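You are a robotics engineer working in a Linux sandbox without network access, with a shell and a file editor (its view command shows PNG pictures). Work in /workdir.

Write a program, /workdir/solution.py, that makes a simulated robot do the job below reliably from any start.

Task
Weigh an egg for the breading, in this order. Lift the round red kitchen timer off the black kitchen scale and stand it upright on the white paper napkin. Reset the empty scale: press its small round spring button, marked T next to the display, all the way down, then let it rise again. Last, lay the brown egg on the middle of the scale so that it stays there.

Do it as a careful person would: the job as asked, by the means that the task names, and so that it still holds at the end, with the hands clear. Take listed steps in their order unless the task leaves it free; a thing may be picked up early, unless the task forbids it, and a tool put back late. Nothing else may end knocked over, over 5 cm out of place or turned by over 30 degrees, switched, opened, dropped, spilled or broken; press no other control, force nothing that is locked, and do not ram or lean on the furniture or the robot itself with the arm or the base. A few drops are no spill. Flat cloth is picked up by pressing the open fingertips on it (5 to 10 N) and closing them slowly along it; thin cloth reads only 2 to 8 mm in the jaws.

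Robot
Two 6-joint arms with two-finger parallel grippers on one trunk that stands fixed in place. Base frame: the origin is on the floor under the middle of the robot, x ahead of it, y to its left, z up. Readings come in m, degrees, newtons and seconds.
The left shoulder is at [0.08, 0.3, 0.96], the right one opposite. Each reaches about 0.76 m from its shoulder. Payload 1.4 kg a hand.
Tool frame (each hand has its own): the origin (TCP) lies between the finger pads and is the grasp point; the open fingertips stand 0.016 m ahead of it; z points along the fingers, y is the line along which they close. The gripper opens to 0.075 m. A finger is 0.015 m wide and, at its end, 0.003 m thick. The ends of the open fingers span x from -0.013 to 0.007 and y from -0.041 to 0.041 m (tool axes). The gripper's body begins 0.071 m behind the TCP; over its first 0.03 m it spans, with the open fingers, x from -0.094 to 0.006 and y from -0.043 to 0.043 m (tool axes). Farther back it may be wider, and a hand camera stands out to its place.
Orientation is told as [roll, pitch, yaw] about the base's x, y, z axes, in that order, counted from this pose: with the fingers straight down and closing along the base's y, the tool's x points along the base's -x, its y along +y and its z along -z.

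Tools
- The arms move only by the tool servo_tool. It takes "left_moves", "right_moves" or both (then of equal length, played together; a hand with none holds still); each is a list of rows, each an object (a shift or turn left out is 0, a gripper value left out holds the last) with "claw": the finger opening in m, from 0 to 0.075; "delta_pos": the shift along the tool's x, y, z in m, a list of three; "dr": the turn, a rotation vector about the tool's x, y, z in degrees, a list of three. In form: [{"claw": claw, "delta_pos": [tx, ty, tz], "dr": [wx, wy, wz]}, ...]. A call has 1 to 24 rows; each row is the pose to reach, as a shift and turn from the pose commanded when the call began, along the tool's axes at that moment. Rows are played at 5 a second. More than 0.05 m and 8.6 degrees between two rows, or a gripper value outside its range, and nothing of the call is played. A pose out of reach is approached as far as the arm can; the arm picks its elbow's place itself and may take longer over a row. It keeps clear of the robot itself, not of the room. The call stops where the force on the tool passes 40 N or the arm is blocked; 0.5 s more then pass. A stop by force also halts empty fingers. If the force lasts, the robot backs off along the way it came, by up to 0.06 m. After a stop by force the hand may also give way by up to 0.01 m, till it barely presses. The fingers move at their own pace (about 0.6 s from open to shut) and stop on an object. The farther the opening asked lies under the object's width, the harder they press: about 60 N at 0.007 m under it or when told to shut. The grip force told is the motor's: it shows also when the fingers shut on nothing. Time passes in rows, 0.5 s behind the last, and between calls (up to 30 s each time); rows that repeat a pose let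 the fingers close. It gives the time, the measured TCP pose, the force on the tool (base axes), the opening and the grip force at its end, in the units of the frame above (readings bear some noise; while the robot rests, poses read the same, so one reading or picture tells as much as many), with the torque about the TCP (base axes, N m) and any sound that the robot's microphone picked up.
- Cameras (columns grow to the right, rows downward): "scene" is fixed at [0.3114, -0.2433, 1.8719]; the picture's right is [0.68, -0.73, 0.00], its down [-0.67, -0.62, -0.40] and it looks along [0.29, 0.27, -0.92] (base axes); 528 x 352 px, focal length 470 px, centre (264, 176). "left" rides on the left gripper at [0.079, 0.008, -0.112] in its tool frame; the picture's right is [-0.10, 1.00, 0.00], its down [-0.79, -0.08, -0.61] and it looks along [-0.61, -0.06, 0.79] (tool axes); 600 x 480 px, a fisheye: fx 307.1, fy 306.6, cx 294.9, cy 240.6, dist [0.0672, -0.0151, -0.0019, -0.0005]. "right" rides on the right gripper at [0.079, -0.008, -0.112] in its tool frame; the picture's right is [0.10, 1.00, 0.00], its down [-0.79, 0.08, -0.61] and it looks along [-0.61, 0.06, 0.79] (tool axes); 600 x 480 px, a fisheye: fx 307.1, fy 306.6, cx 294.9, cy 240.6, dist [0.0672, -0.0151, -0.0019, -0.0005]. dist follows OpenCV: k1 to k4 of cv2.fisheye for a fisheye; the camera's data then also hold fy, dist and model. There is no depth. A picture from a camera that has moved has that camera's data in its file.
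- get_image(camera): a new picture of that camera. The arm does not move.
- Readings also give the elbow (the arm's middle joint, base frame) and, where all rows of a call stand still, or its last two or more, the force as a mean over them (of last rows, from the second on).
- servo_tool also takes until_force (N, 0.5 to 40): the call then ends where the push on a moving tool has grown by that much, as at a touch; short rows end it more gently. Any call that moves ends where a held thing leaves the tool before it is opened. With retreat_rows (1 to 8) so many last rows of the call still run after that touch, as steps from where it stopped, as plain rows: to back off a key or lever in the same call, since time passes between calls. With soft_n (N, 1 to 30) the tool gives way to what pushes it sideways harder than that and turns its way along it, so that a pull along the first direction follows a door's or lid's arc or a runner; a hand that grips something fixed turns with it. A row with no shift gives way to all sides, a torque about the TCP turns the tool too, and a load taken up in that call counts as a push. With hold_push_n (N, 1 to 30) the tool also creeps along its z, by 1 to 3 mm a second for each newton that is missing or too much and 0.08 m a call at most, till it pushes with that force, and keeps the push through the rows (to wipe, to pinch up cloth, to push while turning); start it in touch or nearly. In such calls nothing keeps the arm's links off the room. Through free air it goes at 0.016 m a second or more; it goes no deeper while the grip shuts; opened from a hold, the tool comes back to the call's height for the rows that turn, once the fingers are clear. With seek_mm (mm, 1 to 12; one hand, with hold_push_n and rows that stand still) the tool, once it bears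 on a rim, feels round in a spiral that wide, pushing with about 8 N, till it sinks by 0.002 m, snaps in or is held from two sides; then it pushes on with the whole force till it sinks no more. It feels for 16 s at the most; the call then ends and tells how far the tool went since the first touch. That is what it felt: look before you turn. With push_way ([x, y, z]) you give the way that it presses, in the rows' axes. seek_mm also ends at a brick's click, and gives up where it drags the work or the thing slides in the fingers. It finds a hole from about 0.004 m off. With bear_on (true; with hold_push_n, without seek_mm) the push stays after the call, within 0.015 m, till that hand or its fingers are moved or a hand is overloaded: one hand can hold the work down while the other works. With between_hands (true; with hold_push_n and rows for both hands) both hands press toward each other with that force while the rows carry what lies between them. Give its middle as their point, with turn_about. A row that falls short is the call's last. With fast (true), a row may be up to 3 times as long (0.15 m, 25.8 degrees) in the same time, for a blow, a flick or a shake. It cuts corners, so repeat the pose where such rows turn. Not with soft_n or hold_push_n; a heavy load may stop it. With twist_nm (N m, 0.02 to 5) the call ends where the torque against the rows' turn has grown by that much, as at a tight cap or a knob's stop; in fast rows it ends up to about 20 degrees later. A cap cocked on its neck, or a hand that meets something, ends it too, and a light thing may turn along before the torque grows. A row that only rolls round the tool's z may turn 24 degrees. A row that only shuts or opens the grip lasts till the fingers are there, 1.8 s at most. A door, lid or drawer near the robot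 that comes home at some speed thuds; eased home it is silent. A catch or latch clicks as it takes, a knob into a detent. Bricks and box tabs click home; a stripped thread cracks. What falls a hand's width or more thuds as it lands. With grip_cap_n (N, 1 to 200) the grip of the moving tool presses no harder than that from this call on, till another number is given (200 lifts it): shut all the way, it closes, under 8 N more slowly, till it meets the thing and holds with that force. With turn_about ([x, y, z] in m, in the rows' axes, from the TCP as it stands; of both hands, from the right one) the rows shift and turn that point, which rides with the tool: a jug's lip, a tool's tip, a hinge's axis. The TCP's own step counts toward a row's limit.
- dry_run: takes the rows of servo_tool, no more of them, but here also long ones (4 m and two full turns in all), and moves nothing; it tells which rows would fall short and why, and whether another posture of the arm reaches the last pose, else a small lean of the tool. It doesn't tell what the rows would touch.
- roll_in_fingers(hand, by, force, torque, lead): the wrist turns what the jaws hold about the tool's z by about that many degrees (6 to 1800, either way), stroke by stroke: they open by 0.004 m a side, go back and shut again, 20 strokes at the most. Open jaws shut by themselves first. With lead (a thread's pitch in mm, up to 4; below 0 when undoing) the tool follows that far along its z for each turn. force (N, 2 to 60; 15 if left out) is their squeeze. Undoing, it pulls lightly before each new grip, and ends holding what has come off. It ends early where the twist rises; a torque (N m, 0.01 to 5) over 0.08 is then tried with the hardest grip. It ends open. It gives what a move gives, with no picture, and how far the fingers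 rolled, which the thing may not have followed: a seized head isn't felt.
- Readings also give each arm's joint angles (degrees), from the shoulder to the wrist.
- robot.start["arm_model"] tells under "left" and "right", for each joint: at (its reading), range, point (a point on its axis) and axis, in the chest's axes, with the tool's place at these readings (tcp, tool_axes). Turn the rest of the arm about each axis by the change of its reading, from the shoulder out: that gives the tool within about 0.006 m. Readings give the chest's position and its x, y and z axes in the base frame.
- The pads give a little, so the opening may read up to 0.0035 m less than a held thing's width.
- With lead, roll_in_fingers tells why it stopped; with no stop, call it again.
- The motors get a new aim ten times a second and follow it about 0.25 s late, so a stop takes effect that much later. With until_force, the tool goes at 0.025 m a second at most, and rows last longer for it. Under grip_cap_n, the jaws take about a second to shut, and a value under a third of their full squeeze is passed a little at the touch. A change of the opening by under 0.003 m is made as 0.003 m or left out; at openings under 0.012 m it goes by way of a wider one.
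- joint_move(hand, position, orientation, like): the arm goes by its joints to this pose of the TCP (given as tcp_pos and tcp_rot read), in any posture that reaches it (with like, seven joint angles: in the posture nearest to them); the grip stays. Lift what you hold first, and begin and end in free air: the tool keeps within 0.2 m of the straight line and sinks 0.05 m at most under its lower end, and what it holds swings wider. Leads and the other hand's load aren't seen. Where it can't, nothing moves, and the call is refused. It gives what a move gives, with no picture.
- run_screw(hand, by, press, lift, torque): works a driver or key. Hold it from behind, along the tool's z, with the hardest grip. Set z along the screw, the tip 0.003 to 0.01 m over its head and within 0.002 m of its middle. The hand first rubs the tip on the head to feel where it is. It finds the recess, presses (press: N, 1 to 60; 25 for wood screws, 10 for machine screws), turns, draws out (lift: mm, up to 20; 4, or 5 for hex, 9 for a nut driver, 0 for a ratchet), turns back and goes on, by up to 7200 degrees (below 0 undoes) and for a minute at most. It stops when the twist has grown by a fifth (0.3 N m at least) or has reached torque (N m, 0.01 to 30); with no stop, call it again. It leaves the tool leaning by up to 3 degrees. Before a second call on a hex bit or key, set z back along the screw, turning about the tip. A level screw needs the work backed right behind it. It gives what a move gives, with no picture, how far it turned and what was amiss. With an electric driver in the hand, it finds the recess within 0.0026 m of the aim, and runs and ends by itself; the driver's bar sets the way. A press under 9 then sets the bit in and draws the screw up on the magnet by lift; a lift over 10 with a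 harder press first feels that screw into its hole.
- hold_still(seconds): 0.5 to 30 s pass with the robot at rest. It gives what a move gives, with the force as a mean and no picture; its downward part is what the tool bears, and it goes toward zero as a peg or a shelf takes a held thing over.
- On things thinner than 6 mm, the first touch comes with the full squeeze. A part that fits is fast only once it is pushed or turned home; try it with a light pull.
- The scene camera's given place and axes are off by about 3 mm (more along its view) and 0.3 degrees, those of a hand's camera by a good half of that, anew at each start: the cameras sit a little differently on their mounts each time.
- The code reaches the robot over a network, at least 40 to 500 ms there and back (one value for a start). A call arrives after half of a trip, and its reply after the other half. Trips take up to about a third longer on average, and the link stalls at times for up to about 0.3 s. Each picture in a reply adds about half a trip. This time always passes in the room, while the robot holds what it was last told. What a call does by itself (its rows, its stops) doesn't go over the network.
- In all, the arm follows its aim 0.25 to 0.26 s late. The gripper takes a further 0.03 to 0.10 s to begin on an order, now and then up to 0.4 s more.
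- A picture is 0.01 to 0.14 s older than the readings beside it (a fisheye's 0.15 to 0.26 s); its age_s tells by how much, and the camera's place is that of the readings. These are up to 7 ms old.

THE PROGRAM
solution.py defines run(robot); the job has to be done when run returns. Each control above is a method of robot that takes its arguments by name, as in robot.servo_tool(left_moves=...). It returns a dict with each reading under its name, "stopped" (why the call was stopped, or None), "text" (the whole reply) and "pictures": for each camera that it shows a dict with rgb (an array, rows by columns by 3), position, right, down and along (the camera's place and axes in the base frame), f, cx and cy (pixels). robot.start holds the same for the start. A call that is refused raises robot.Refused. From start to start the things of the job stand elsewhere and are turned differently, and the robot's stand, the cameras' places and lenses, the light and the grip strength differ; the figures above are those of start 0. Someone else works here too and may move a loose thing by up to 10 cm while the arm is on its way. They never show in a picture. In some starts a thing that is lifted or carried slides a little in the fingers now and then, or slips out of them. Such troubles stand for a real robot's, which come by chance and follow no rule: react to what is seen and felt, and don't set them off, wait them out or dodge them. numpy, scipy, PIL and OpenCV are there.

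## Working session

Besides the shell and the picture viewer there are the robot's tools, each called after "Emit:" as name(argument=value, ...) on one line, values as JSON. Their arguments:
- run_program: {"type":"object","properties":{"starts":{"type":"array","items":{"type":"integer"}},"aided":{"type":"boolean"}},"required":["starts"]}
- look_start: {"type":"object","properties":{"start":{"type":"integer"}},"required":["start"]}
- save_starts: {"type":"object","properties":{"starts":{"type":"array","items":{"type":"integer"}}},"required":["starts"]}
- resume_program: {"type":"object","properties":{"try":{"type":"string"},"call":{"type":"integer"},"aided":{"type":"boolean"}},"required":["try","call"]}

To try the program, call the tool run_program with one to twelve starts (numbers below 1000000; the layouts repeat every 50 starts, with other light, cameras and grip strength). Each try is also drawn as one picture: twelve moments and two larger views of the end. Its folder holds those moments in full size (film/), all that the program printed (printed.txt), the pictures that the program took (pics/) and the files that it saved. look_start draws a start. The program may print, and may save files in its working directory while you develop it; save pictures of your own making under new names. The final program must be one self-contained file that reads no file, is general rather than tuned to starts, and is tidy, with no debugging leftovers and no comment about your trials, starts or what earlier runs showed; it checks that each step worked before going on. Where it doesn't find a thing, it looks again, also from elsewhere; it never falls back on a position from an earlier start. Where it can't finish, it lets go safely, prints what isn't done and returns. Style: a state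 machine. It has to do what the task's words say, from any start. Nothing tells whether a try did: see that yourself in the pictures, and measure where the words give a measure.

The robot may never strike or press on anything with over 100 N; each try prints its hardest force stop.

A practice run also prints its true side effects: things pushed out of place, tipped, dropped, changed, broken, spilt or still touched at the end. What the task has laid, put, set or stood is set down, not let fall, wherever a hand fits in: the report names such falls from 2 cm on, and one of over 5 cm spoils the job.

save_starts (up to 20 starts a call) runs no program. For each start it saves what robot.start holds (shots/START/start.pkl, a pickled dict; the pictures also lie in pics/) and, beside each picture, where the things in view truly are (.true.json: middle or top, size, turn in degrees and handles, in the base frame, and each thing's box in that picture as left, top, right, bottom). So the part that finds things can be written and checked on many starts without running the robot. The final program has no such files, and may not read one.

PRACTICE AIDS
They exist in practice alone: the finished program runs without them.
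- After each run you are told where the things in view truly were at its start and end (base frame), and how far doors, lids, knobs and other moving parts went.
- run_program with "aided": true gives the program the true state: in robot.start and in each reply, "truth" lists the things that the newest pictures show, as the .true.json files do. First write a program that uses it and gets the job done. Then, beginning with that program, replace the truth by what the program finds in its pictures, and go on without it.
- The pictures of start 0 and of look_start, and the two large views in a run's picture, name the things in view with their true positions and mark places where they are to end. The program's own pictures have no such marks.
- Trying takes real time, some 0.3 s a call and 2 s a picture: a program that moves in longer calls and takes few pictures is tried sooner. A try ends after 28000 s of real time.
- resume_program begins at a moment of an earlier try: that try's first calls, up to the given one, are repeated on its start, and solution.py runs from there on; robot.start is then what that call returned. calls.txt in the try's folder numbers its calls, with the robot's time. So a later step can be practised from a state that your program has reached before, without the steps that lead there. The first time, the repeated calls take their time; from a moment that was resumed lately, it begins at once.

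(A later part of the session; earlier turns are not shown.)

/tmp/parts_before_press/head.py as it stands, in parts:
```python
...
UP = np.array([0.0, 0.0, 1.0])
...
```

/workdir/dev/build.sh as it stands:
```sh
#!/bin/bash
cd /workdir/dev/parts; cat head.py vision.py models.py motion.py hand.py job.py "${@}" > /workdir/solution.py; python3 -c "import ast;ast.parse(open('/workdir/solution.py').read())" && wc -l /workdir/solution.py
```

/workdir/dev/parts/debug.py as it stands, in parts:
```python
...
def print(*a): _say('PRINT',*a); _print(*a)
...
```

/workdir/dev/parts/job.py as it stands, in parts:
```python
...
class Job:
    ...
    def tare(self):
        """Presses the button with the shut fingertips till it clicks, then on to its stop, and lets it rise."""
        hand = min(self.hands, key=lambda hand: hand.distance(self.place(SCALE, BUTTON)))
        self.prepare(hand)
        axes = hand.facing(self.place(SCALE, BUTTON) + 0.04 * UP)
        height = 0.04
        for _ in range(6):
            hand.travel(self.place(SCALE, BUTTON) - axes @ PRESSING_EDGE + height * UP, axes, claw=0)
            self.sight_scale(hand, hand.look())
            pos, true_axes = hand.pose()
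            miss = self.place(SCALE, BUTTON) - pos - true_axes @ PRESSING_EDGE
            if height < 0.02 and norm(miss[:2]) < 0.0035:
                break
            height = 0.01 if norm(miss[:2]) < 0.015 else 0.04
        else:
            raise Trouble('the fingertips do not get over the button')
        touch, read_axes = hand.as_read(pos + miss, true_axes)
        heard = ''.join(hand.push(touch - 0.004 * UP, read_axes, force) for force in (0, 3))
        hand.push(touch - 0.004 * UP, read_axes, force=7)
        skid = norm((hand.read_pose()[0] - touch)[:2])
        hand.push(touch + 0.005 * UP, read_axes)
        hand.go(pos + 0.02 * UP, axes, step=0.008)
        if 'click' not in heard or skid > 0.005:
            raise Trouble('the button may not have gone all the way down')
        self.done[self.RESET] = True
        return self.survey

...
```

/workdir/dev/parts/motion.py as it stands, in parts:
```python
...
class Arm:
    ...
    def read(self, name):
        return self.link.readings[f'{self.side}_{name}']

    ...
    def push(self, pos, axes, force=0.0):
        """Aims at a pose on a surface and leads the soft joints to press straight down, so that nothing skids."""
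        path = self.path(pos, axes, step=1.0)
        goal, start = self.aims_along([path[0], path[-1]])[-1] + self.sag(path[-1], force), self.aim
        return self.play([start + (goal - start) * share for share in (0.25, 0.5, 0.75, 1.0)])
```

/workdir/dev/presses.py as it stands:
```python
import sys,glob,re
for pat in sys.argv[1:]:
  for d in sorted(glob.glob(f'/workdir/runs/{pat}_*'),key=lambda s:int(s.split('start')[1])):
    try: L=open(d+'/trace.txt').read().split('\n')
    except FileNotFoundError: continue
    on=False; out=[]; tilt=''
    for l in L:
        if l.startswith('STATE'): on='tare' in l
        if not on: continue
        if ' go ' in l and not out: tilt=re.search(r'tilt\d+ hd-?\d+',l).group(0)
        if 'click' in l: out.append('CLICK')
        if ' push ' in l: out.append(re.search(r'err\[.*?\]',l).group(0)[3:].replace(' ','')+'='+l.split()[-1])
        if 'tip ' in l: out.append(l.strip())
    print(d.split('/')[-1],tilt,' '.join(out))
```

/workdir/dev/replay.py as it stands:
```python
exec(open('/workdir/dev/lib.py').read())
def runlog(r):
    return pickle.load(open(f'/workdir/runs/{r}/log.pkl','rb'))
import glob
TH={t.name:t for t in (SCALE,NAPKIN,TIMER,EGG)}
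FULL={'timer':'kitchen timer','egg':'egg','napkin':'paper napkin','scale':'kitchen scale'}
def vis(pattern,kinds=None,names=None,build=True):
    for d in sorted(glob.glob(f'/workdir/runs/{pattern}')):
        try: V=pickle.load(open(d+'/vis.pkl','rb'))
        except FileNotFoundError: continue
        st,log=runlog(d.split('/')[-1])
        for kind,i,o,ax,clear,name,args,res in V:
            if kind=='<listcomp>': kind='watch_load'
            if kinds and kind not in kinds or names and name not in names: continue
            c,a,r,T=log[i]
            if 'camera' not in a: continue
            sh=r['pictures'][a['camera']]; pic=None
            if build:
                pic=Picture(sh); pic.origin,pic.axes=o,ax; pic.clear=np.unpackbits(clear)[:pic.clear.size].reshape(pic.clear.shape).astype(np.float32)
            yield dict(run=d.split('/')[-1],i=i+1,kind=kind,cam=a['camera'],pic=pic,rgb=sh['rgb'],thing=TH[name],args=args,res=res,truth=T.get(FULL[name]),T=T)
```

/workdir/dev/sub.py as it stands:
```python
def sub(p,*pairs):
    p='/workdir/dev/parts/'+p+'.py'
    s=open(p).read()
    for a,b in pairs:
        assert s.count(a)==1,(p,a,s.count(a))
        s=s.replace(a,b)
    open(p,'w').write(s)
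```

View /tmp/m1.png

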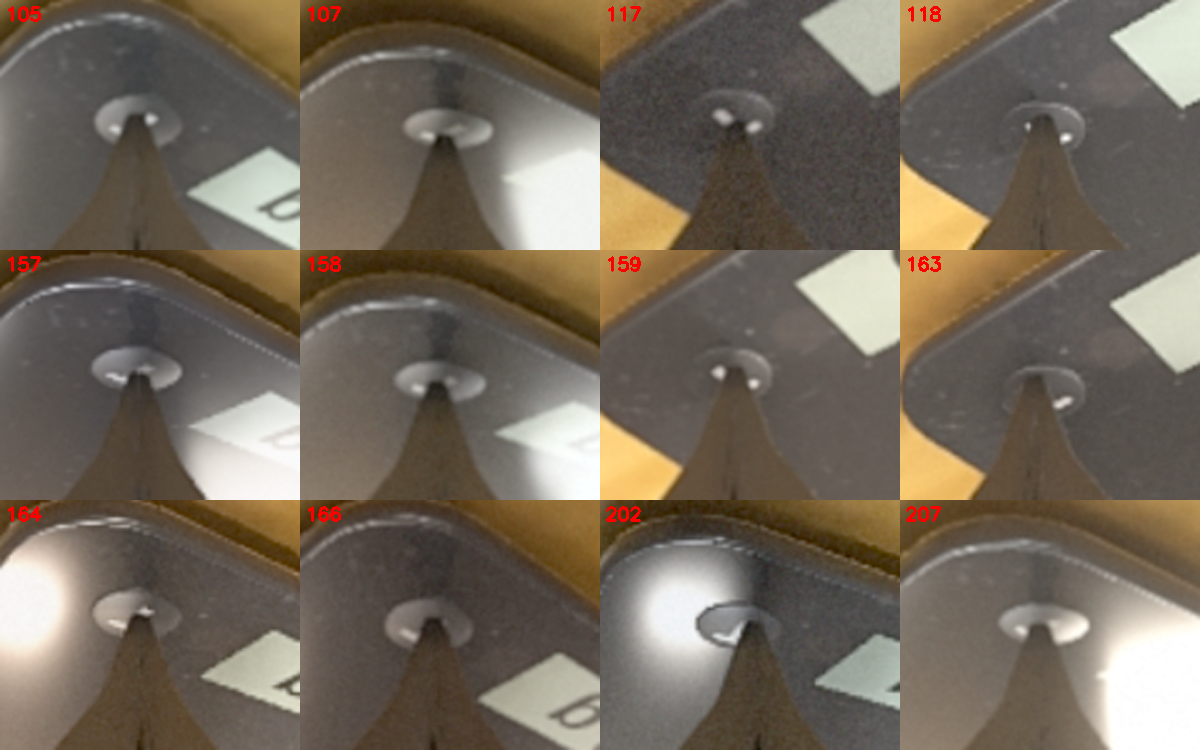

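```bash
cd /workdir; awk '/STATE take/{f=1} f{print} /STATE tare/{exit}' runs/021_start105/trace.txt | cut -c1-190; cat > dev/t30.py <<'E'
exec(open('/workdir/dev/replay.py').read())
rows=[]
for pat in ('013*','014*','015*','016*','017*','019*','020*','021*'):
    for v in vis(pat,kinds=('follow',),build=False):
        pos,axes,spread=v['args'][0]; rp,ra,sup,like=v['res']
        near=v['thing'].name=='timer' and spread[0]>0
        rows.append((v['thing'].name,near,round(norm(rp-pos)*1e3,1),round(like,2),np.round(sup,2).tolist(),round(like+sup.mean(),2),v['run'],v['i']))
for name,near in (('timer',True),('timer',False),('egg',False)):
    R=[r for r in rows if r[:2]==(name,near)]
    print(name,near,len(R),'disp pct',np.percentile([r[2] for r in R],[50,90,97]),'merit pct',np.percentile([r[5] for r in R],[3,10,50]).round(2).tolist())
    for r in sorted(R,key=lambda r:-r[2])[:6]: print('   D',r[2:])
    for r in sorted(R,key=lambda r:np.mean(r[4]))[:7]: print('   S',r[2:])
E
python3 dev/t30.py
```

```text
STATE take 6.0
    grip right cost1.4 hd35 tilt46 h0.022 goal[0.0, 0.0, 0.0] napkin
  #4 t11.2 go right [0.446, -0.354, 1.03] err[0.1, 1.5, -1.4] bend47 tilt14 hd-8 op0.0749 
    mount [-1.2, 1.0, -0.5] [0.4452, -0.3536, 1.0278] hd172 like0.00 sup[49, 69] n[39, 39]
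  #6 t14.8 go right [0.462, -0.011, 1.035] err[1.2, -0.5, -0.1] bend42 tilt34 hd36 op0.0749 
    locate True shift[-1.2, -8.2, -0.7] twist[-2.2, 0.2, 0.3] [0.5482, 0.0509, 0.9009] hd0 like0.93 sup[91, 100] n[135, 39]
  #8 t17.0 go right [0.514, 0.013, 1.01] err[-0.7, -1.4, -5.5] bend52 tilt46 hd35 op0.0749 
    locate True shift[-0.4, -7.7, -2.4] twist[-2.4, 0.1, 0.1] [0.542, 0.0468, 0.9017] hd1 like0.66 sup[82, 100] n[131, 57]
    search timer [0.5014, 0.0382, 0.918] hd0 like0.86 sup[100, 100, 82, 66] n[60, 28, 28, 93] timer@[0.467, 0.038, 0.935] y-87.0 t0
    grip right cost0.8 hd37 tilt36 h0.022 goal[0.0, 0.0, 0.0] napkin
  #10 t19.5 go right [0.454, 0.002, 1.01] err[2.3, -1.1, 1.6] bend52 tilt37 hd37 op0.0749 
    locate True shift[-1.6, -8.2, -2.2] twist[-2.0, 0.2, 0.1] [0.5435, 0.0492, 0.8999] hd1 like0.33 sup[88, 33] n[138, 43]
    search timer [0.4679, 0.0326, 0.919] hd0 like0.97 sup[100, 100, 52, 65] n[52, 25, 25, 77] timer@[0.466, 0.038, 0.935] y-87.0 t0
    grip right cost0.6 hd39 tilt30 h0.022 goal[0.0, 0.0, 0.0] napkin
  #12 t21.1 go right [0.421, -0.005, 1.01] err[-1.1, 0.2, 2.9] bend50 tilt30 hd39 op0.0749 
    locate True shift[-2.2, -9.0, -1.9] twist[-1.8, 0.1, 0.2] [0.543, 0.0487, 0.8985] hd1 like0.30 sup[90, 39] n[115, 38]
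    search timer [0.4677, 0.0325, 0.9191] hd0 like0.97 sup[100, 100, 33, 83] n[45, 22, 21, 66] timer@[0.466, 0.038, 0.935] y-87.0 t0
    grip right cost0.6 hd39 tilt30 h0.022 goal[0.0, 0.0, 0.0] napkin
    locate True shift[-2.3, -8.9, -1.8] twist[-1.8, 0.1, 0.2] [0.5429, 0.0475, 0.8987] hd1 like0.30 sup[90, 39] n[115, 38]
    search timer [0.4675, 0.0323, 0.9193] hd0 like0.97 sup[100, 95, 33, 83] n[45, 22, 21, 66] timer@[0.466, 0.038, 0.935] y-87.0 t0
  #16 t25.4 go right [0.433, 0.004, 0.952] err[-1.8, -0.6, -2.6] bend61 tilt29 hd39 op0.0749 
    follow [0.4692, 0.0336, 0.916] hd39 like0.81 sup[100, 87, 91, 62] n[49, 23, 23, 80] timer@[0.466, 0.038, 0.935] y-87.0 t0
  #18 t27.9 go right [0.469, 0.034, 0.94] err[-0.5, -1.1, -0.8] bend42 tilt30 hd39 op0.0749 
    follow [0.4697, 0.0331, 0.919] hd39 like0.59 sup[60, 97, 97, 70] n[64, 31, 30, 93] timer@[0.466, 0.038, 0.935] y-87.0 t0
    seize 0.0614 [10.2, 0.3, 17.2] timer@[0.466, 0.038, 0.935] y-87.0 t0
STATE put 29.6
  #21 t31.4 go right [0.47, 0.033, 0.96] err[1.0, 0.7, 1.0] bend35 tilt30 hd39 op0.0614 timer@[0.467, 0.038, 0.958] y-87.0 t0
  #22 t33.4 go right [0.486, -0.029, 0.96] err[1.4, 0.9, -1.3] bend49 tilt30 hd32 op0.0614 timer@[0.483, -0.022, 0.956] y-94.0 t0
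    load [10.3, 0.5, 16.4] [0.4869, -0.0286, 0.9393] [0.4869, -0.0286, 0.9393] hd32 like0.49 sup[49, 100, 100, 94] n[49, 23, 24, 62] timer@[0.483, -0.022, 0.956] y-94.0 t0
  #24 t36.2 go right [0.506, -0.102, 0.959] err[0.6, -0.3, -1.9] bend57 tilt30 hd24 op0.0614 timer@[0.502, -0.095, 0.957] y-102.0 t1
    load [8.7, -0.2, 18.4] [0.508, -0.1019, 0.9371] [0.5099, -0.1009, 0.9363] hd24 like0.48 sup[55, 100, 100, 31] n[49, 24, 23, 59] timer@[0.502, -0.095, 0.957] y-102.0 t1
  #26 t38.7 go right [0.522, -0.175, 0.96] err[-0.4, -2.1, -1.2] bend61 tilt30 hd15 op0.0614 timer@[0.518, -0.169, 0.959] y-111.0 t0
    load [8.4, 0.1, 18.3] [0.5237, -0.1765, 0.9391] [0.524, -0.1765, 0.939] hd15 like0.48 sup[52, 100, 100, 57] n[50, 24, 23, 60] timer@[0.518, -0.169, 0.959] y-111.0 t0
    search napkin [0.5206, -0.1801, 0.8998] hd124 like0.74 sup[100] n[139] napkin@[0.518, -0.172, 0.901] yNone tNone
  #29 push err[0.2, 0.2, -0.2] z0.9268 F[3.3, 1.7, 0.2] timer@[0.515, -0.173, 0.925] y-111.0 t0
  #30 push err[-1.0, -0.1, -1.9] z0.9221 F[1.2, 1.4, 0.1] timer@[0.514, -0.173, 0.921] y-111.0 t0
  #31 push err[-0.7, -0.1, -1.1] z0.9199 F[1.3, 0.6, 0.1] timer@[0.515, -0.173, 0.919] y-111.0 t0
  #32 push err[0.4, 0.9, 1.6] z0.9196 F[0.8, 0.4, 2.4] timer@[0.516, -0.173, 0.918] y-111.0 t1
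  #33 push err[1.6, 1.3, 4.6] z0.9196 F[3.2, 0.8, 4.7] timer@[0.517, -0.172, 0.918] y-111.0 t1
  #34 push err[2.9, 1.1, 7.3] z0.9193 F[3.9, 0.4, 4.8] timer@[0.518, -0.172, 0.918] y-111.0 t1
  #35 push err[2.5, 1.8, 7.8] z0.9198 F[-0.8, -0.1, 0.8] timer@[0.518, -0.172, 0.918] y-111.0 t1
  #38 t52.4 go right [0.478, -0.191, 0.943] err[0.5, 0.3, -0.1] bend81 tilt31 hd15 op0.0749 
STATE survey 52.4
  #39 t54.2 go right [0.439, -0.201, 1.03] err[-0.4, -0.7, 0.0] bend72 tilt31 hd15 op0.0749 
  #40 t57.9 go right [0.244, -0.484, 1.05] err[0.2, 1.7, -1.9] bend79 tilt14 hd-45 op0.0749 
    search scale [0.543, 0.0468, 0.9] hd0 like0.80 sup[100, 100] n[39, 24] scale@[0.54, 0.05, 0.909] y-90.0 t0
    search napkin [0.5274, -0.1732, 0.9] hd124 like0.73 sup[100] n[27] napkin@[0.521, -0.171, 0.901] yNone tNone
    search timer [0.5221, -0.177, 0.9] hd0 like0.90 sup[100, 0, 100, 100] n[24, 12, 11, 24] timer@[0.518, -0.172, 0.918] y-111.0 t0
    search timer [0.5215, -0.1755, 0.9] hd0 like0.90 sup[100, 0, 100, 100] n[24, 12, 11, 24] timer@[0.518, -0.172, 0.918] y-111.0 t0
STATE tare 57.9
timer True 81 disp pct [ 3.   6.  10.9] merit pct [0.24, 1.05, 1.54]
   D (np.float64(14.2), np.float64(0.8), [0.71, 0.0, 0.0, 0.28], np.float64(1.05), '021_start118', 13)
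   D (np.float64(11.4), np.float64(0.04), [0.09, 0.0, 0.2, 0.18], np.float64(0.16), '016_start63', 150)
   D (np.float64(11.2), np.float64(0.59), [0.74, 0.0, 0.95, 0.41], np.float64(1.11), '016_start64', 19)
   D (np.float64(10.5), np.float64(0.07), [0.09, 0.0, 0.29, 0.17], np.float64(0.2), '016_start63', 173)
   D (np.float64(7.3), np.float64(0.81), [0.87, 0.82, 1.0, 0.82], np.float64(1.69), '019_start106', 38)
   D (np.float64(6.8), np.float64(-0.04), [0.0, 0.9, 0.05, 0.19], np.float64(0.24), '016_start63', 69)
   S (np.float64(11.4), np.float64(0.04), [0.09, 0.0, 0.2, 0.18], np.float64(0.16), '016_start63', 150)
   S (np.float64(10.5), np.float64(0.07), [0.09, 0.0, 0.29, 0.17], np.float64(0.2), '016_start63', 173)
   S (np.float64(14.2), np.float64(0.8), [0.71, 0.0, 0.0, 0.28], np.float64(1.05), '021_start118', 13)
   S (np.float64(3.8), np.float64(0.0), [0.0, 0.86, 0.05, 0.18], np.float64(0.27), '016_start63', 96)
   S (np.float64(6.0), np.float64(-0.02), [0.0, 0.86, 0.09, 0.16], np.float64(0.26), '016_start63', 39)
   S (np.float64(6.8), np.float64(-0.04), [0.0, 0.9, 0.09, 0.15], np.float64(0.24), '016_start63', 125)
   S (np.float64(6.8), np.float64(-0.04), [0.0, 0.9, 0.05, 0.19], np.float64(0.24), '016_start63', 69)
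timer False 87 disp pct [1.4 3.  3.5] merit pct [0.73, 0.93, 1.34]
   D (np.float64(7.5), np.float64(0.5), [0.02, 0.89, 1.0, 0.48], np.float64(1.1), '014_start55', 68)
   D (np.float64(3.7), np.float64(0.57), [0.71, 0.0, 0.22, 0.86], np.float64(1.02), '017_start63', 18)
   D (np.float64(3.6), np.float64(0.2), [0.74, 0.45, 0.59, 0.77], np.float64(0.83), '013_start102', 17)
   D (np.float64(3.4), np.float64(0.3), [0.72, 0.48, 0.62, 0.75], np.float64(0.94), '021_start164', 17)
   D (np.float64(3.2), np.float64(0.33), [0.67, 0.76, 0.8, 0.37], np.float64(0.98), '013_start57', 17)
   D (np.float64(3.2), np.float64(0.8), [0.95, 0.96, 1.0, 0.57], np.float64(1.68), '019_start106', 40)
   S (np.float64(3.0), np.float64(0.42), [0.33, 0.0, 0.03, 0.26], np.float64(0.58), '014_start55', 55)
   S (np.float64(3.2), np.float64(0.37), [0.34, 0.04, 0.11, 0.13], np.float64(0.52), '021_start118', 15)
   S (np.float64(0.3), np.float64(0.54), [0.73, 0.0, 0.0, 0.66], np.float64(0.88), '020_start117', 15)
   S (np.float64(1.3), np.float64(0.56), [0.76, 0.11, 0.0, 0.61], np.float64(0.92), '021_start117', 15)
   S (np.float64(3.0), np.float64(0.21), [0.65, 0.4, 0.28, 0.25], np.float64(0.61), '016_start64', 21)
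   S (np.float64(0.5), np.float64(0.56), [0.74, 0.0, 0.11, 0.77], np.float64(0.96), '017_start63', 20)
   S (np.float64(3.7), np.float64(0.57), [0.71, 0.0, 0.22, 0.86], np.float64(1.02), '017_start63', 18)
egg False 197 disp pct [3.1 6.  7.9] merit pct [1.23, 1.45, 1.83]
   D (np.float64(10.0), np.float64(0.78), [0.77], np.float64(1.55), '013_start62', 64)
   D (np.float64(9.7), np.float64(0.97), [1.0], np.float64(1.97), '019_start103', 78)
   D (np.float64(8.4), np.float64(0.9), [0.77], np.float64(1.67), '014_start54', 105)
   D (np.float64(8.4), np.float64(0.95), [1.0], np.float64(1.95), '017_start63', 118)
   D (np.float64(8.3), np.float64(0.94), [1.0], np.float64(1.94), '016_start61', 62)
   D (np.float64(8.1), np.float64(0.76), [0.98], np.float64(1.74), '017_start63', 120)
   S (np.float64(3.3), np.float64(0.53), [0.57], np.float64(1.1), '013_start2', 93)
   S (np.float64(2.5), np.float64(0.52), [0.59], np.float64(1.12), '013_start2', 106)
   S (np.float64(3.7), np.float64(0.52), [0.61], np.float64(1.14), '013_start2', 120)
   S (np.float64(2.9), np.float64(0.6), [0.63], np.float64(1.23), '019_start152', 105)
   S (np.float64(3.1), np.float64(0.63), [0.66], np.float64(1.28), '021_start202', 102)
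   S (np.float64(1.6), np.float64(0.62), [0.68], np.float64(1.3), '013_start102', 88)
   S (np.float64(3.3), np.float64(0.51), [0.69], np.float64(1.2), '013_start102', 90)
```

```bash
cd /workdir; python3 - <<'E'
exec(open('dev/sub.py').read())
sub('job',
('''        heard = ''.join(hand.push(touch - 0.004 * UP, read_axes, force) for force in (0, 3))
        hand.push(touch - 0.004 * UP, read_axes, force=7)
''','''        for force in 0, 3, 6:
            clicked = 'click' in hand.push(touch - 0.004 * UP, read_axes, force)
            if clicked:
                hand.push(touch - 0.004 * UP, read_axes, force + 7)
                break
'''),
("if 'click' not in heard or skid > 0.005:","if not clicked or skid > 0.005:"))
E
sed -n '/def tare/,/def confirm/p' dev/parts/job.py; dev/build.sh debug.py
```

```text
    def tare(self):
        """Presses the button with the shut fingertips till it clicks, then on to its stop, and lets it rise."""
        hand = min(self.hands, key=lambda hand: hand.distance(self.place(SCALE, BUTTON)))
        self.prepare(hand)
        axes = hand.facing(self.place(SCALE, BUTTON) + 0.04 * UP)
        height = 0.04
        for _ in range(6):
            hand.travel(self.place(SCALE, BUTTON) - axes @ PRESSING_EDGE + height * UP, axes, claw=0)
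            self.sight_scale(hand, hand.look())
            pos, true_axes = hand.pose()
            miss = self.place(SCALE, BUTTON) - pos - true_axes @ PRESSING_EDGE
            if height < 0.02 and norm(miss[:2]) < 0.0035:
                break
            height = 0.01 if norm(miss[:2]) < 0.015 else 0.04
        else:
            raise Trouble('the fingertips do not get over the button')
        touch, read_axes = hand.as_read(pos + miss, true_axes)
        for force in 0, 3, 6:
            clicked = 'click' in hand.push(touch - 0.004 * UP, read_axes, force)
            if clicked:
                hand.push(touch - 0.004 * UP, read_axes, force + 7)
                break
        skid = norm((hand.read_pose()[0] - touch)[:2])
        hand.push(touch + 0.005 * UP, read_axes)
        hand.go(pos + 0.02 * UP, axes, step=0.008)
        if not clicked or skid > 0.005:
            raise Trouble('the button may not have gone all the way down')
        self.done[self.RESET] = True
        return self.survey

    def confirm(self):
1139 /workdir/solution.py
```

Emit:
run_program(starts=[107,257,168,214,211,210], aided=true)

```text
start 107: the program ran to its end; ended at 227 s after 118 calls; force stops 0; side effects: none; picture: runs/022_start107/film.png
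truly, at the start (base frame, m): kitchen timer middle [0.61, 0.05, 0.935], turned -90.0 degrees; paper napkin middle [0.568, -0.172, 0.901], its own corners [[0.479, -0.14, 0.9], [0.56, -0.266, 0.9], [0.56, -0.266, 0.901], [0.479, -0.14, 0.901]], 54% lying open; kitchen scale tare button middle [0.504, -0.005, 0.919], slid to -0.0 (shut 0.0, open 0.002); egg middle [0.604, 0.202, 0.921], turned -32.0 degrees; kitchen scale pan top [0.608, 0.05, 0.918], turned -90.0 degrees; kitchen scale middle [0.59, 0.05, 0.909], turned -90.0 degrees; dial middle [0.61, 0.05, 0.966], turned to 0.0 degrees (shut 0.0, open 355.0)
truly, at the end (base frame, m): kitchen timer middle [0.569, -0.174, 0.918], turned -108.0 degrees; paper napkin middle [0.568, -0.172, 0.901], its own corners [[0.479, -0.14, 0.9], [0.56, -0.266, 0.9], [0.56, -0.266, 0.901], [0.479, -0.14, 0.901]], 54% lying open; kitchen scale tare button middle [0.504, -0.005, 0.919], slid to -0.0 (shut 0.0, open 0.002); egg middle [0.614, 0.048, 0.937], turned -18.0 degrees; kitchen scale pan top [0.608, 0.05, 0.918], turned -90.0 degrees
truly, parts that move: kitchen scale tare button slides from 0 (shut) to 2 (open) mm: -0 at the start, -0 to 2 on the way, -0 at the end; dial turns from 0 (shut) to 355 (open) degrees: 0 at the start, 0 to 0 on the way, 0 at the end
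The job is done.
su take pu su tare su take pu su take pu su co su

start 257: the program ran to its end; ended at 133 s after 86 calls; force stops 0; side effects: none; picture: runs/022_start257/film.png
truly, at the start (base frame, m): kitchen timer middle [0.61, 0.05, 0.935], turned -90.0 degrees; paper napkin middle [0.568, -0.172, 0.901], its own corners [[0.479, -0.14, 0.9], [0.56, -0.266, 0.9], [0.56, -0.266, 0.901], [0.479, -0.14, 0.901]], 54% lying open; kitchen scale tare button middle [0.504, -0.005, 0.919], slid to -0.0 (shut 0.0, open 0.002); egg middle [0.604, 0.202, 0.921], turned -32.0 degrees; kitchen scale pan top [0.608, 0.05, 0.918], turned -90.0 degrees; kitchen scale middle [0.59, 0.05, 0.909], turned -90.0 degrees; dial middle [0.61, 0.05, 0.966], turned to 0.0 degrees (shut 0.0, open 355.0); small ramekin middle [0.695, 0.525, 0.923], turned -90.0 degrees
truly, at the end (base frame, m): kitchen timer middle [0.565, -0.175, 0.918], turned -108.0 degrees; paper napkin middle [0.568, -0.172, 0.901], its own corners [[0.479, -0.14, 0.9], [0.56, -0.266, 0.9], [0.56, -0.266, 0.901], [0.479, -0.14, 0.901]], 54% lying open; kitchen scale tare button middle [0.504, -0.005, 0.919], slid to -0.0 (shut 0.0, open 0.002); egg middle [0.618, 0.047, 0.937], turned -31.0 degrees; kitchen scale pan top [0.608, 0.05, 0.918], turned -90.0 degrees
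truly, parts that move: kitchen scale tare button slides from 0 (shut) to 2 (open) mm: -0 at the start, -0 to 2 on the way, -0 at the end; dial turns from 0 (shut) to 355 (open) degrees: 0 at the start, 0 to 0 on the way, 0 at the end
The job is done.
su take pu su tare su take pu su co su

start 168: the program ran to its end; ended at 122 s after 81 calls; force stops 0; side effects: none; picture: runs/022_start168/film.png
truly, at the start (base frame, m): kitchen timer middle [0.56, 0.1, 0.935], turned -90.0 degrees; paper napkin middle [0.518, -0.122, 0.901], its own corners [[0.429, -0.09, 0.9], [0.51, -0.216, 0.9], [0.51, -0.216, 0.901], [0.429, -0.09, 0.901]], 54% lying open; kitchen scale tare button middle [0.454, 0.045, 0.919], slid to -0.0 (shut 0.0, open 0.002); egg middle [0.39, 0.205, 0.921], turned -90.0 degrees; kitchen scale pan top [0.558, 0.1, 0.918], turned -90.0 degrees; dial middle [0.56, 0.1, 0.966], turned to 0.0 degrees (shut 0.0, open 355.0); kitchen scale middle [0.54, 0.1, 0.909], turned -90.0 degrees; tongs middle [0.639, -0.512, 0.915], turned -92.0 degrees; rectangular dish middle [0.722, 0.353, 0.934], turned -90.0 degrees
truly, at the end (base frame, m): kitchen timer middle [0.517, -0.118, 0.918], turned -110.0 degrees; paper napkin middle [0.518, -0.122, 0.901], its own corners [[0.429, -0.09, 0.9], [0.51, -0.216, 0.9], [0.51, -0.216, 0.901], [0.429, -0.09, 0.901]], 54% lying open; kitchen scale tare button middle [0.454, 0.045, 0.919], slid to -0.0 (shut 0.0, open 0.002); egg middle [0.56, 0.097, 0.937], turned -128.0 degrees; kitchen scale pan top [0.558, 0.1, 0.918], turned -90.0 degrees; tongs middle [0.639, -0.512, 0.915], turned -92.0 degrees; small ramekin middle [0.645, 0.575, 0.923], turned -90.0 degrees
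truly, parts that move: kitchen scale tare button slides from 0 (shut) to 2 (open) mm: -0 at the start, -0 to 2 on the way, -0 at the end; dial turns from 0 (shut) to 355 (open) degrees: 0 at the start, 0 to 0 on the way, 0 at the end
The job is done.
su take pu su tare su take pu su co su

start 214: the program ran to its end; ended at 156 s after 107 calls; force stops 0; side effects: none; picture: runs/022_start214/film.png
truly, at the start (base frame, m): kitchen timer middle [0.61, 0.0, 0.935], turned -90.0 degrees; paper napkin middle [0.568, -0.222, 0.901], its own corners [[0.479, -0.19, 0.9], [0.56, -0.316, 0.9], [0.56, -0.316, 0.901], [0.479, -0.19, 0.901]], 54% lying open; kitchen scale tare button middle [0.504, -0.055, 0.919], slid to -0.0 (shut 0.0, open 0.002); egg middle [0.617, 0.232, 0.921], turned 0.0 degrees; kitchen scale pan top [0.608, 0.0, 0.918], turned -90.0 degrees; kitchen scale middle [0.59, 0.0, 0.909], turned -90.0 degrees; small ramekin middle [0.695, 0.475, 0.923], turned -90.0 degrees; dial middle [0.61, 0.0, 0.966], turned to 0.0 degrees (shut 0.0, open 355.0)
truly, at the end (base frame, m): kitchen timer middle [0.562, -0.221, 0.918], turned -116.0 degrees; paper napkin middle [0.568, -0.222, 0.901], its own corners [[0.479, -0.19, 0.9], [0.56, -0.316, 0.9], [0.56, -0.316, 0.901], [0.479, -0.19, 0.901]], 54% lying open; kitchen scale tare button middle [0.504, -0.055, 0.919], slid to -0.0 (shut 0.0, open 0.002); egg middle [0.619, -0.001, 0.937], turned -35.0 degrees; kitchen scale pan top [0.608, 0.0, 0.918], turned -90.0 degrees; dial middle [0.562, -0.221, 0.949], turned to 0.9 degrees (shut 0.0, open 355.0)
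truly, parts that move: kitchen scale tare button slides from 0 (shut) to 2 (open) mm: -0 at the start, -0 to 2 on the way, -0 at the end; dial turns from 0 (shut) to 355 (open) degrees: 0 at the start, 0 to 1.9 on the way, 0.9 at the end
put: the right arm was stopped: stopped in row 6 (right hand): the held thing left the tool; the commanded pose is now the measured one
The job is done.
su take pu re su take pu su tare su take pu su co su

start 211: the program ran to its end; ended at 126 s after 87 calls; force stops 0; side effects: none; picture: runs/022_start211/film.png
truly, at the start (base frame, m): kitchen timer middle [0.56, 0.05, 0.935], turned -90.0 degrees; paper napkin middle [0.518, -0.172, 0.901], its own corners [[0.429, -0.14, 0.9], [0.51, -0.266, 0.9], [0.51, -0.266, 0.901], [0.429, -0.14, 0.901]], 54% lying open; kitchen scale tare button middle [0.454, -0.005, 0.919], slid to -0.0 (shut 0.0, open 0.002); egg middle [0.459, 0.243, 0.921], turned 82.0 degrees; kitchen scale pan top [0.558, 0.05, 0.918], turned -90.0 degrees; dial middle [0.56, 0.05, 0.966], turned to 0.0 degrees (shut 0.0, open 355.0); kitchen scale middle [0.54, 0.05, 0.909], turned -90.0 degrees; small ramekin middle [0.645, 0.525, 0.923], turned -90.0 degrees; rectangular dish middle [0.722, 0.303, 0.934], turned -90.0 degrees; tongs middle [0.639, -0.562, 0.915], turned -92.0 degrees; fork middle [0.69, 0.445, 0.911], turned -4.0 degrees
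truly, at the end (base frame, m): kitchen timer middle [0.52, -0.172, 0.918], turned -108.0 degrees; paper napkin middle [0.518, -0.172, 0.901], its own corners [[0.429, -0.14, 0.9], [0.51, -0.266, 0.9], [0.51, -0.266, 0.901], [0.429, -0.14, 0.901]], 54% lying open; kitchen scale tare button middle [0.454, -0.005, 0.919], slid to -0.0 (shut 0.0, open 0.002); egg middle [0.565, 0.054, 0.937], turned 0.0 degrees; kitchen scale pan top [0.558, 0.05, 0.918], turned -90.0 degrees; dial middle [0.52, -0.172, 0.949], turned to 0.0 degrees (shut 0.0, open 355.0); tongs middle [0.639, -0.562, 0.915], turned -92.0 degrees; small ramekin middle [0.645, 0.525, 0.923], turned -90.0 degrees
truly, parts that move: kitchen scale tare button slides from 0 (shut) to 2 (open) mm: -0 at the start, -0 to 2 on the way, -0 at the end; dial turns from 0 (shut) to 355 (open) degrees: 0 at the start, 0 to 0 on the way, 0 at the end
The job is done.
su take pu su tare su take pu su co su

start 210: the program ran to its end; ended at 144 s after 89 calls; force stops 0; side effects: none; picture: runs/022_start210/film.png
truly, at the start (base frame, m): kitchen timer middle [0.61, 0.0, 0.935], turned -90.0 degrees; paper napkin middle [0.568, -0.222, 0.901], its own corners [[0.479, -0.19, 0.9], [0.56, -0.316, 0.9], [0.56, -0.316, 0.901], [0.479, -0.19, 0.901]], 54% lying open; kitchen scale tare button middle [0.504, -0.055, 0.919], slid to -0.0 (shut 0.0, open 0.002); egg middle [0.504, 0.295, 0.921], turned 48.0 degrees; kitchen scale pan top [0.608, 0.0, 0.918], turned -90.0 degrees; kitchen scale middle [0.59, 0.0, 0.909], turned -90.0 degrees; small ramekin middle [0.695, 0.475, 0.923], turned -90.0 degrees; dial middle [0.61, 0.0, 0.966], turned to 0.0 degrees (shut 0.0, open 355.0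)
truly, at the end (base frame, m): kitchen timer middle [0.567, -0.221, 0.918], turned -112.0 degrees; paper napkin middle [0.568, -0.222, 0.901], its own corners [[0.479, -0.19, 0.9], [0.56, -0.316, 0.9], [0.56, -0.316, 0.901], [0.479, -0.19, 0.901]], 54% lying open; kitchen scale tare button middle [0.504, -0.055, 0.919], slid to -0.0 (shut 0.0, open 0.002); egg middle [0.614, 0.002, 0.937], turned -27.0 degrees; kitchen scale pan top [0.608, 0.0, 0.918], turned -90.0 degrees; dial middle [0.567, -0.221, 0.949], turned to 0.0 degrees (shut 0.0, open 355.0)
truly, parts that move: kitchen scale tare button slides from 0 (shut) to 2 (open) mm: -0 at the start, -0 to 2 on the way, -0 at the end; dial turns from 0 (shut) to 355 (open) degrees: 0 at the start, 0 to 0 on the way, 0 at the end
The job is done.
su take pu su tare su take pu su co su
```

```bash
cd /workdir; python3 dev/presses.py 022; awk '/STATE put/{f=1} f{print} /STATE tare/{exit}' runs/022_start214/trace.txt | cut -c1-190 | head -42; grep -l "left the tool" runs/*/trace.txt | tr '\n' ' '
```

```text
022_start107 tilt34 hd33 CLICK [1.1,2.3,2.8]=0.002 [1.8,0.1,1.4]=0.002 [0.7,2.4,4.8]=-0.0
022_start168 tilt20 hd-33 CLICK [2.1,1.1,1.5]=0.0008 [1.3,0.8,-1.4]=0.002 [1.2,0.7,1.7]=-0.0
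022_start210 tilt26 hd29 CLICK [-0.6,1.8,3.3]=0.002 [-1.2,1.7,1.4]=0.002 [-0.3,1.4,-0.3]=-0.0
022_start211 tilt22 hd37 CLICK [1.8,-1.6,3.4]=0.0017 [0.3,-1.2,0.8]=0.002 [-0.3,-0.9,-0.3]=-0.0
022_start214 tilt27 hd29 CLICK [-0.1,2.0,2.0]=0.0005 [-0.6,1.8,-0.2]=0.002 [-0.5,1.2,0.4]=-0.0
022_start257 tilt34 hd33 CLICK [-0.4,-0.2,1.8]=0.0019 [-1.0,-0.8,0.3]=0.002 [-1.9,0.1,-3.7]=-0.0
STATE put 29.5
  #19 t31.3 go right [0.617, 0.002, 0.964] err[1.4, 1.4, 2.7] bend29 tilt52 hd29 op0.0593 timer@[0.608, -0.002, 0.957] y-92.0 t2
     TEXT 20 stopped in row 6 (right hand): the held thing left the tool; the commanded pose is now the measured one
PRINT put: the right arm was stopped: stopped in row 6 (right hand): the held thing left the tool; the commanded pose is now the measured one
STATE recover 34.3
  #23 t38.9 go right [0.575, -0.068, 1.011] err[-1.0, -0.3, -3.1] bend66 tilt57 hd23 op0.0749 
STATE survey 38.9
  #24 t39.9 go right [0.555, -0.078, 1.03] err[0.7, -0.0, 1.4] bend68 tilt57 hd23 op0.0749 
  #25 t44.5 go right [0.244, -0.484, 1.05] err[-0.8, 1.1, 1.4] bend77 tilt14 hd-45 op0.0749 
    search scale [0.5908, 0.0006, 0.9] hd-1 like0.82 sup[92, 100] n[60, 24] scale@[0.59, 0.0, 0.909] y-90.0 t0
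    search napkin [0.569, -0.2169, 0.9] hd123 like1.00 sup[100] n[44] napkin@[0.568, -0.222, 0.901] yNone tNone
    search timer [0.5994, -0.0563, 0.918] hd0 like0.98 sup[100, 58, 0, 79] n[24, 12, 11, 24] timer@[0.599, -0.059, 0.935] y-99.0 t0
    search timer [0.5994, -0.0564, 0.918] hd0 like0.98 sup[100, 58, 0, 79] n[24, 12, 11, 24] timer@[0.599, -0.059, 0.935] y-99.0 t0
STATE take 44.5
    grip right cost1.2 hd24 tilt44 h0.022 goal[0.0, 0.0, 0.0] napkin
  #27 t49.5 go right [0.526, -0.089, 1.03] err[0.4, -1.3, -2.2] bend55 tilt44 hd25 op0.0749 
  #28 t50.5 go right [0.545, -0.081, 1.01] err[-1.0, -1.2, -0.2] bend52 tilt44 hd24 op0.0749 
    locate True shift[-4.7, -2.7, 5.3] twist[-0.3, -1.6, -0.8] [0.5904, 0.0048, 0.8985] hd0 like0.88 sup[86, 100] n[141, 45]
    search timer [0.6019, -0.0585, 0.9173] hd0 like0.86 sup[100, 90, 67, 71] n[43, 20, 21, 69] timer@[0.599, -0.059, 0.935] y-99.0 t0
    grip right cost1.3 hd24 tilt44 h0.022 goal[0.0, 0.0, 0.0] napkin
    locate True shift[-4.3, -2.5, 5.9] twist[-0.2, -1.8, -0.8] [0.5901, 0.0004, 0.8999] hd-0 like0.88 sup[86, 100] n[139, 45]
    search timer [0.6022, -0.0585, 0.917] hd0 like0.87 sup[100, 95, 67, 74] n[43, 20, 21, 69] timer@[0.599, -0.059, 0.935] y-99.0 t0
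  #32 t54.8 go right [0.561, -0.077, 0.952] err[-1.2, 2.0, -0.1] bend60 tilt44 hd24 op0.0749 
    follow [0.6014, -0.0588, 0.9203] hd24 like0.74 sup[80, 91, 100, 77] n[46, 22, 22, 81] timer@[0.599, -0.059, 0.935] y-99.0 t0
  #34 t57.0 go right [0.601, -0.059, 0.94] err[0.5, 0.3, 1.6] bend40 tilt44 hd24 op0.0749 
    follow [0.6021, -0.0604, 0.918] hd24 like0.64 sup[82, 97, 100, 48] n[62, 29, 29, 91] timer@[0.599, -0.059, 0.935] y-99.0 t0
    seize 0.0608 [17.4, -1.6, 16.4] timer@[0.598, -0.057, 0.935] y-99.0 t0
STATE put 58.6
  #37 t60.4 go right [0.602, -0.058, 0.964] err[-0.1, 0.2, -1.7] bend32 tilt44 hd24 op0.0608 timer@[0.598, -0.057, 0.955] y-99.0 t0
  #38 t62.1 go right [0.593, -0.105, 0.964] err[0.2, -1.6, -2.8] bend48 tilt44 hd19 op0.0597 timer@[0.583, -0.107, 0.953] y-106.0 t2
    load [18.3, -0.1, 16.6] [0.5912, -0.1078, 0.9365] [0.5933, -0.109, 0.9032] hd19 like-0.09 sup[30, 0, 0, 29] n[47, 30, 30, 89] timer@[0.583, -0.107, 0.953] y-106.0 t2
  #40 t64.4 go right [0.582, -0.162, 0.965] err[0.7, 1.7, -1.3] bend60 tilt44 hd15 op0.0597 timer@[0.573, -0.159, 0.955] y-110.0 t1
    load [17.6, 0.6, 17.1] [0.5819, -0.1595, 0.9389] [0.5821, -0.16, 0.9065] hd15 like-0.07 sup[30, 3, 0, 38] n[46, 31, 31, 88] timer@[0.573, -0.159, 0.955] y-110.0 t1
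  #42 t66.6 go right [0.57, -0.217, 0.964] err[0.4, -1.3, 0.8] bend69 tilt44 hd9 op0.0597 timer@[0.56, -0.217, 0.957] y-116.0 t1
    load [18.1, 0.7, 17.3] [0.5692, -0.2182, 0.9402] [0.5659, -0.2169, 0.9081] hd9 like-0.06 sup[29, 0, 34, 34] n[48, 31, 32, 92] timer@[0.56, -0.217, 0.957] y-116.0 t1
    search napkin [0.5686, -0.2233, 0.9009] hd122 like0.64 sup[100] n[120] napkin@[0.568, -0.222, 0.901] yNone tNone
  #45 push err[-1.3, 0.6, 1.3] z0.9275 F[0.5, 1.4, 0.8] timer@[0.558, -0.222, 0.925] y-116.0 t1
  #46 push err[-1.0, 0.7, 1.6] z0.9248 F[-2.4, 0.2, 0.5] timer@[0.559, -0.222, 0.922] y-116.0 t1
  #47 push err[-0.3, 0.6, 1.4] z0.9216 F[0.0, -0.1, 0.9] timer@[0.559, -0.222, 0.919] y-116.0 t1
  #48 push err[0.9, 1.0, 3.8] z0.921 F[-0.1, 0.7, 0.7] timer@[0.561, -0.222, 0.919] y-116.0 t0
  #49 push err[2.7, 1.2, 6.2] z0.9204 F[0.4, 1.3, 3.2] timer@[0.563, -0.221, 0.918] y-116.0 t0
  #50 push err[2.5, 1.1, 6.5] z0.9207 F[-1.3, 0.7, 0.6] timer@[0.563, -0.221, 0.918] y-116.0 t0
runs/017_start54/trace.txt runs/021_start166/trace.txt runs/022_start214/trace.txt 
```

```bash
cd /workdir; dev/build.sh; grep -n -i -E "truth|open\(|pickle|debug|trial|start [0-9]|run [0-9]" solution.py; awk 'length>120' solution.py | wc -l; python3 -m pyflakes solution.py 2>&1 | head; cp solution.py /tmp/final_v1.py; md5sum solution.py
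```

```text
1066 /workdir/solution.py
0
python3.13: No module named pyflakes
edee75e4d80372b7e8591685a6a77549  solution.py
```

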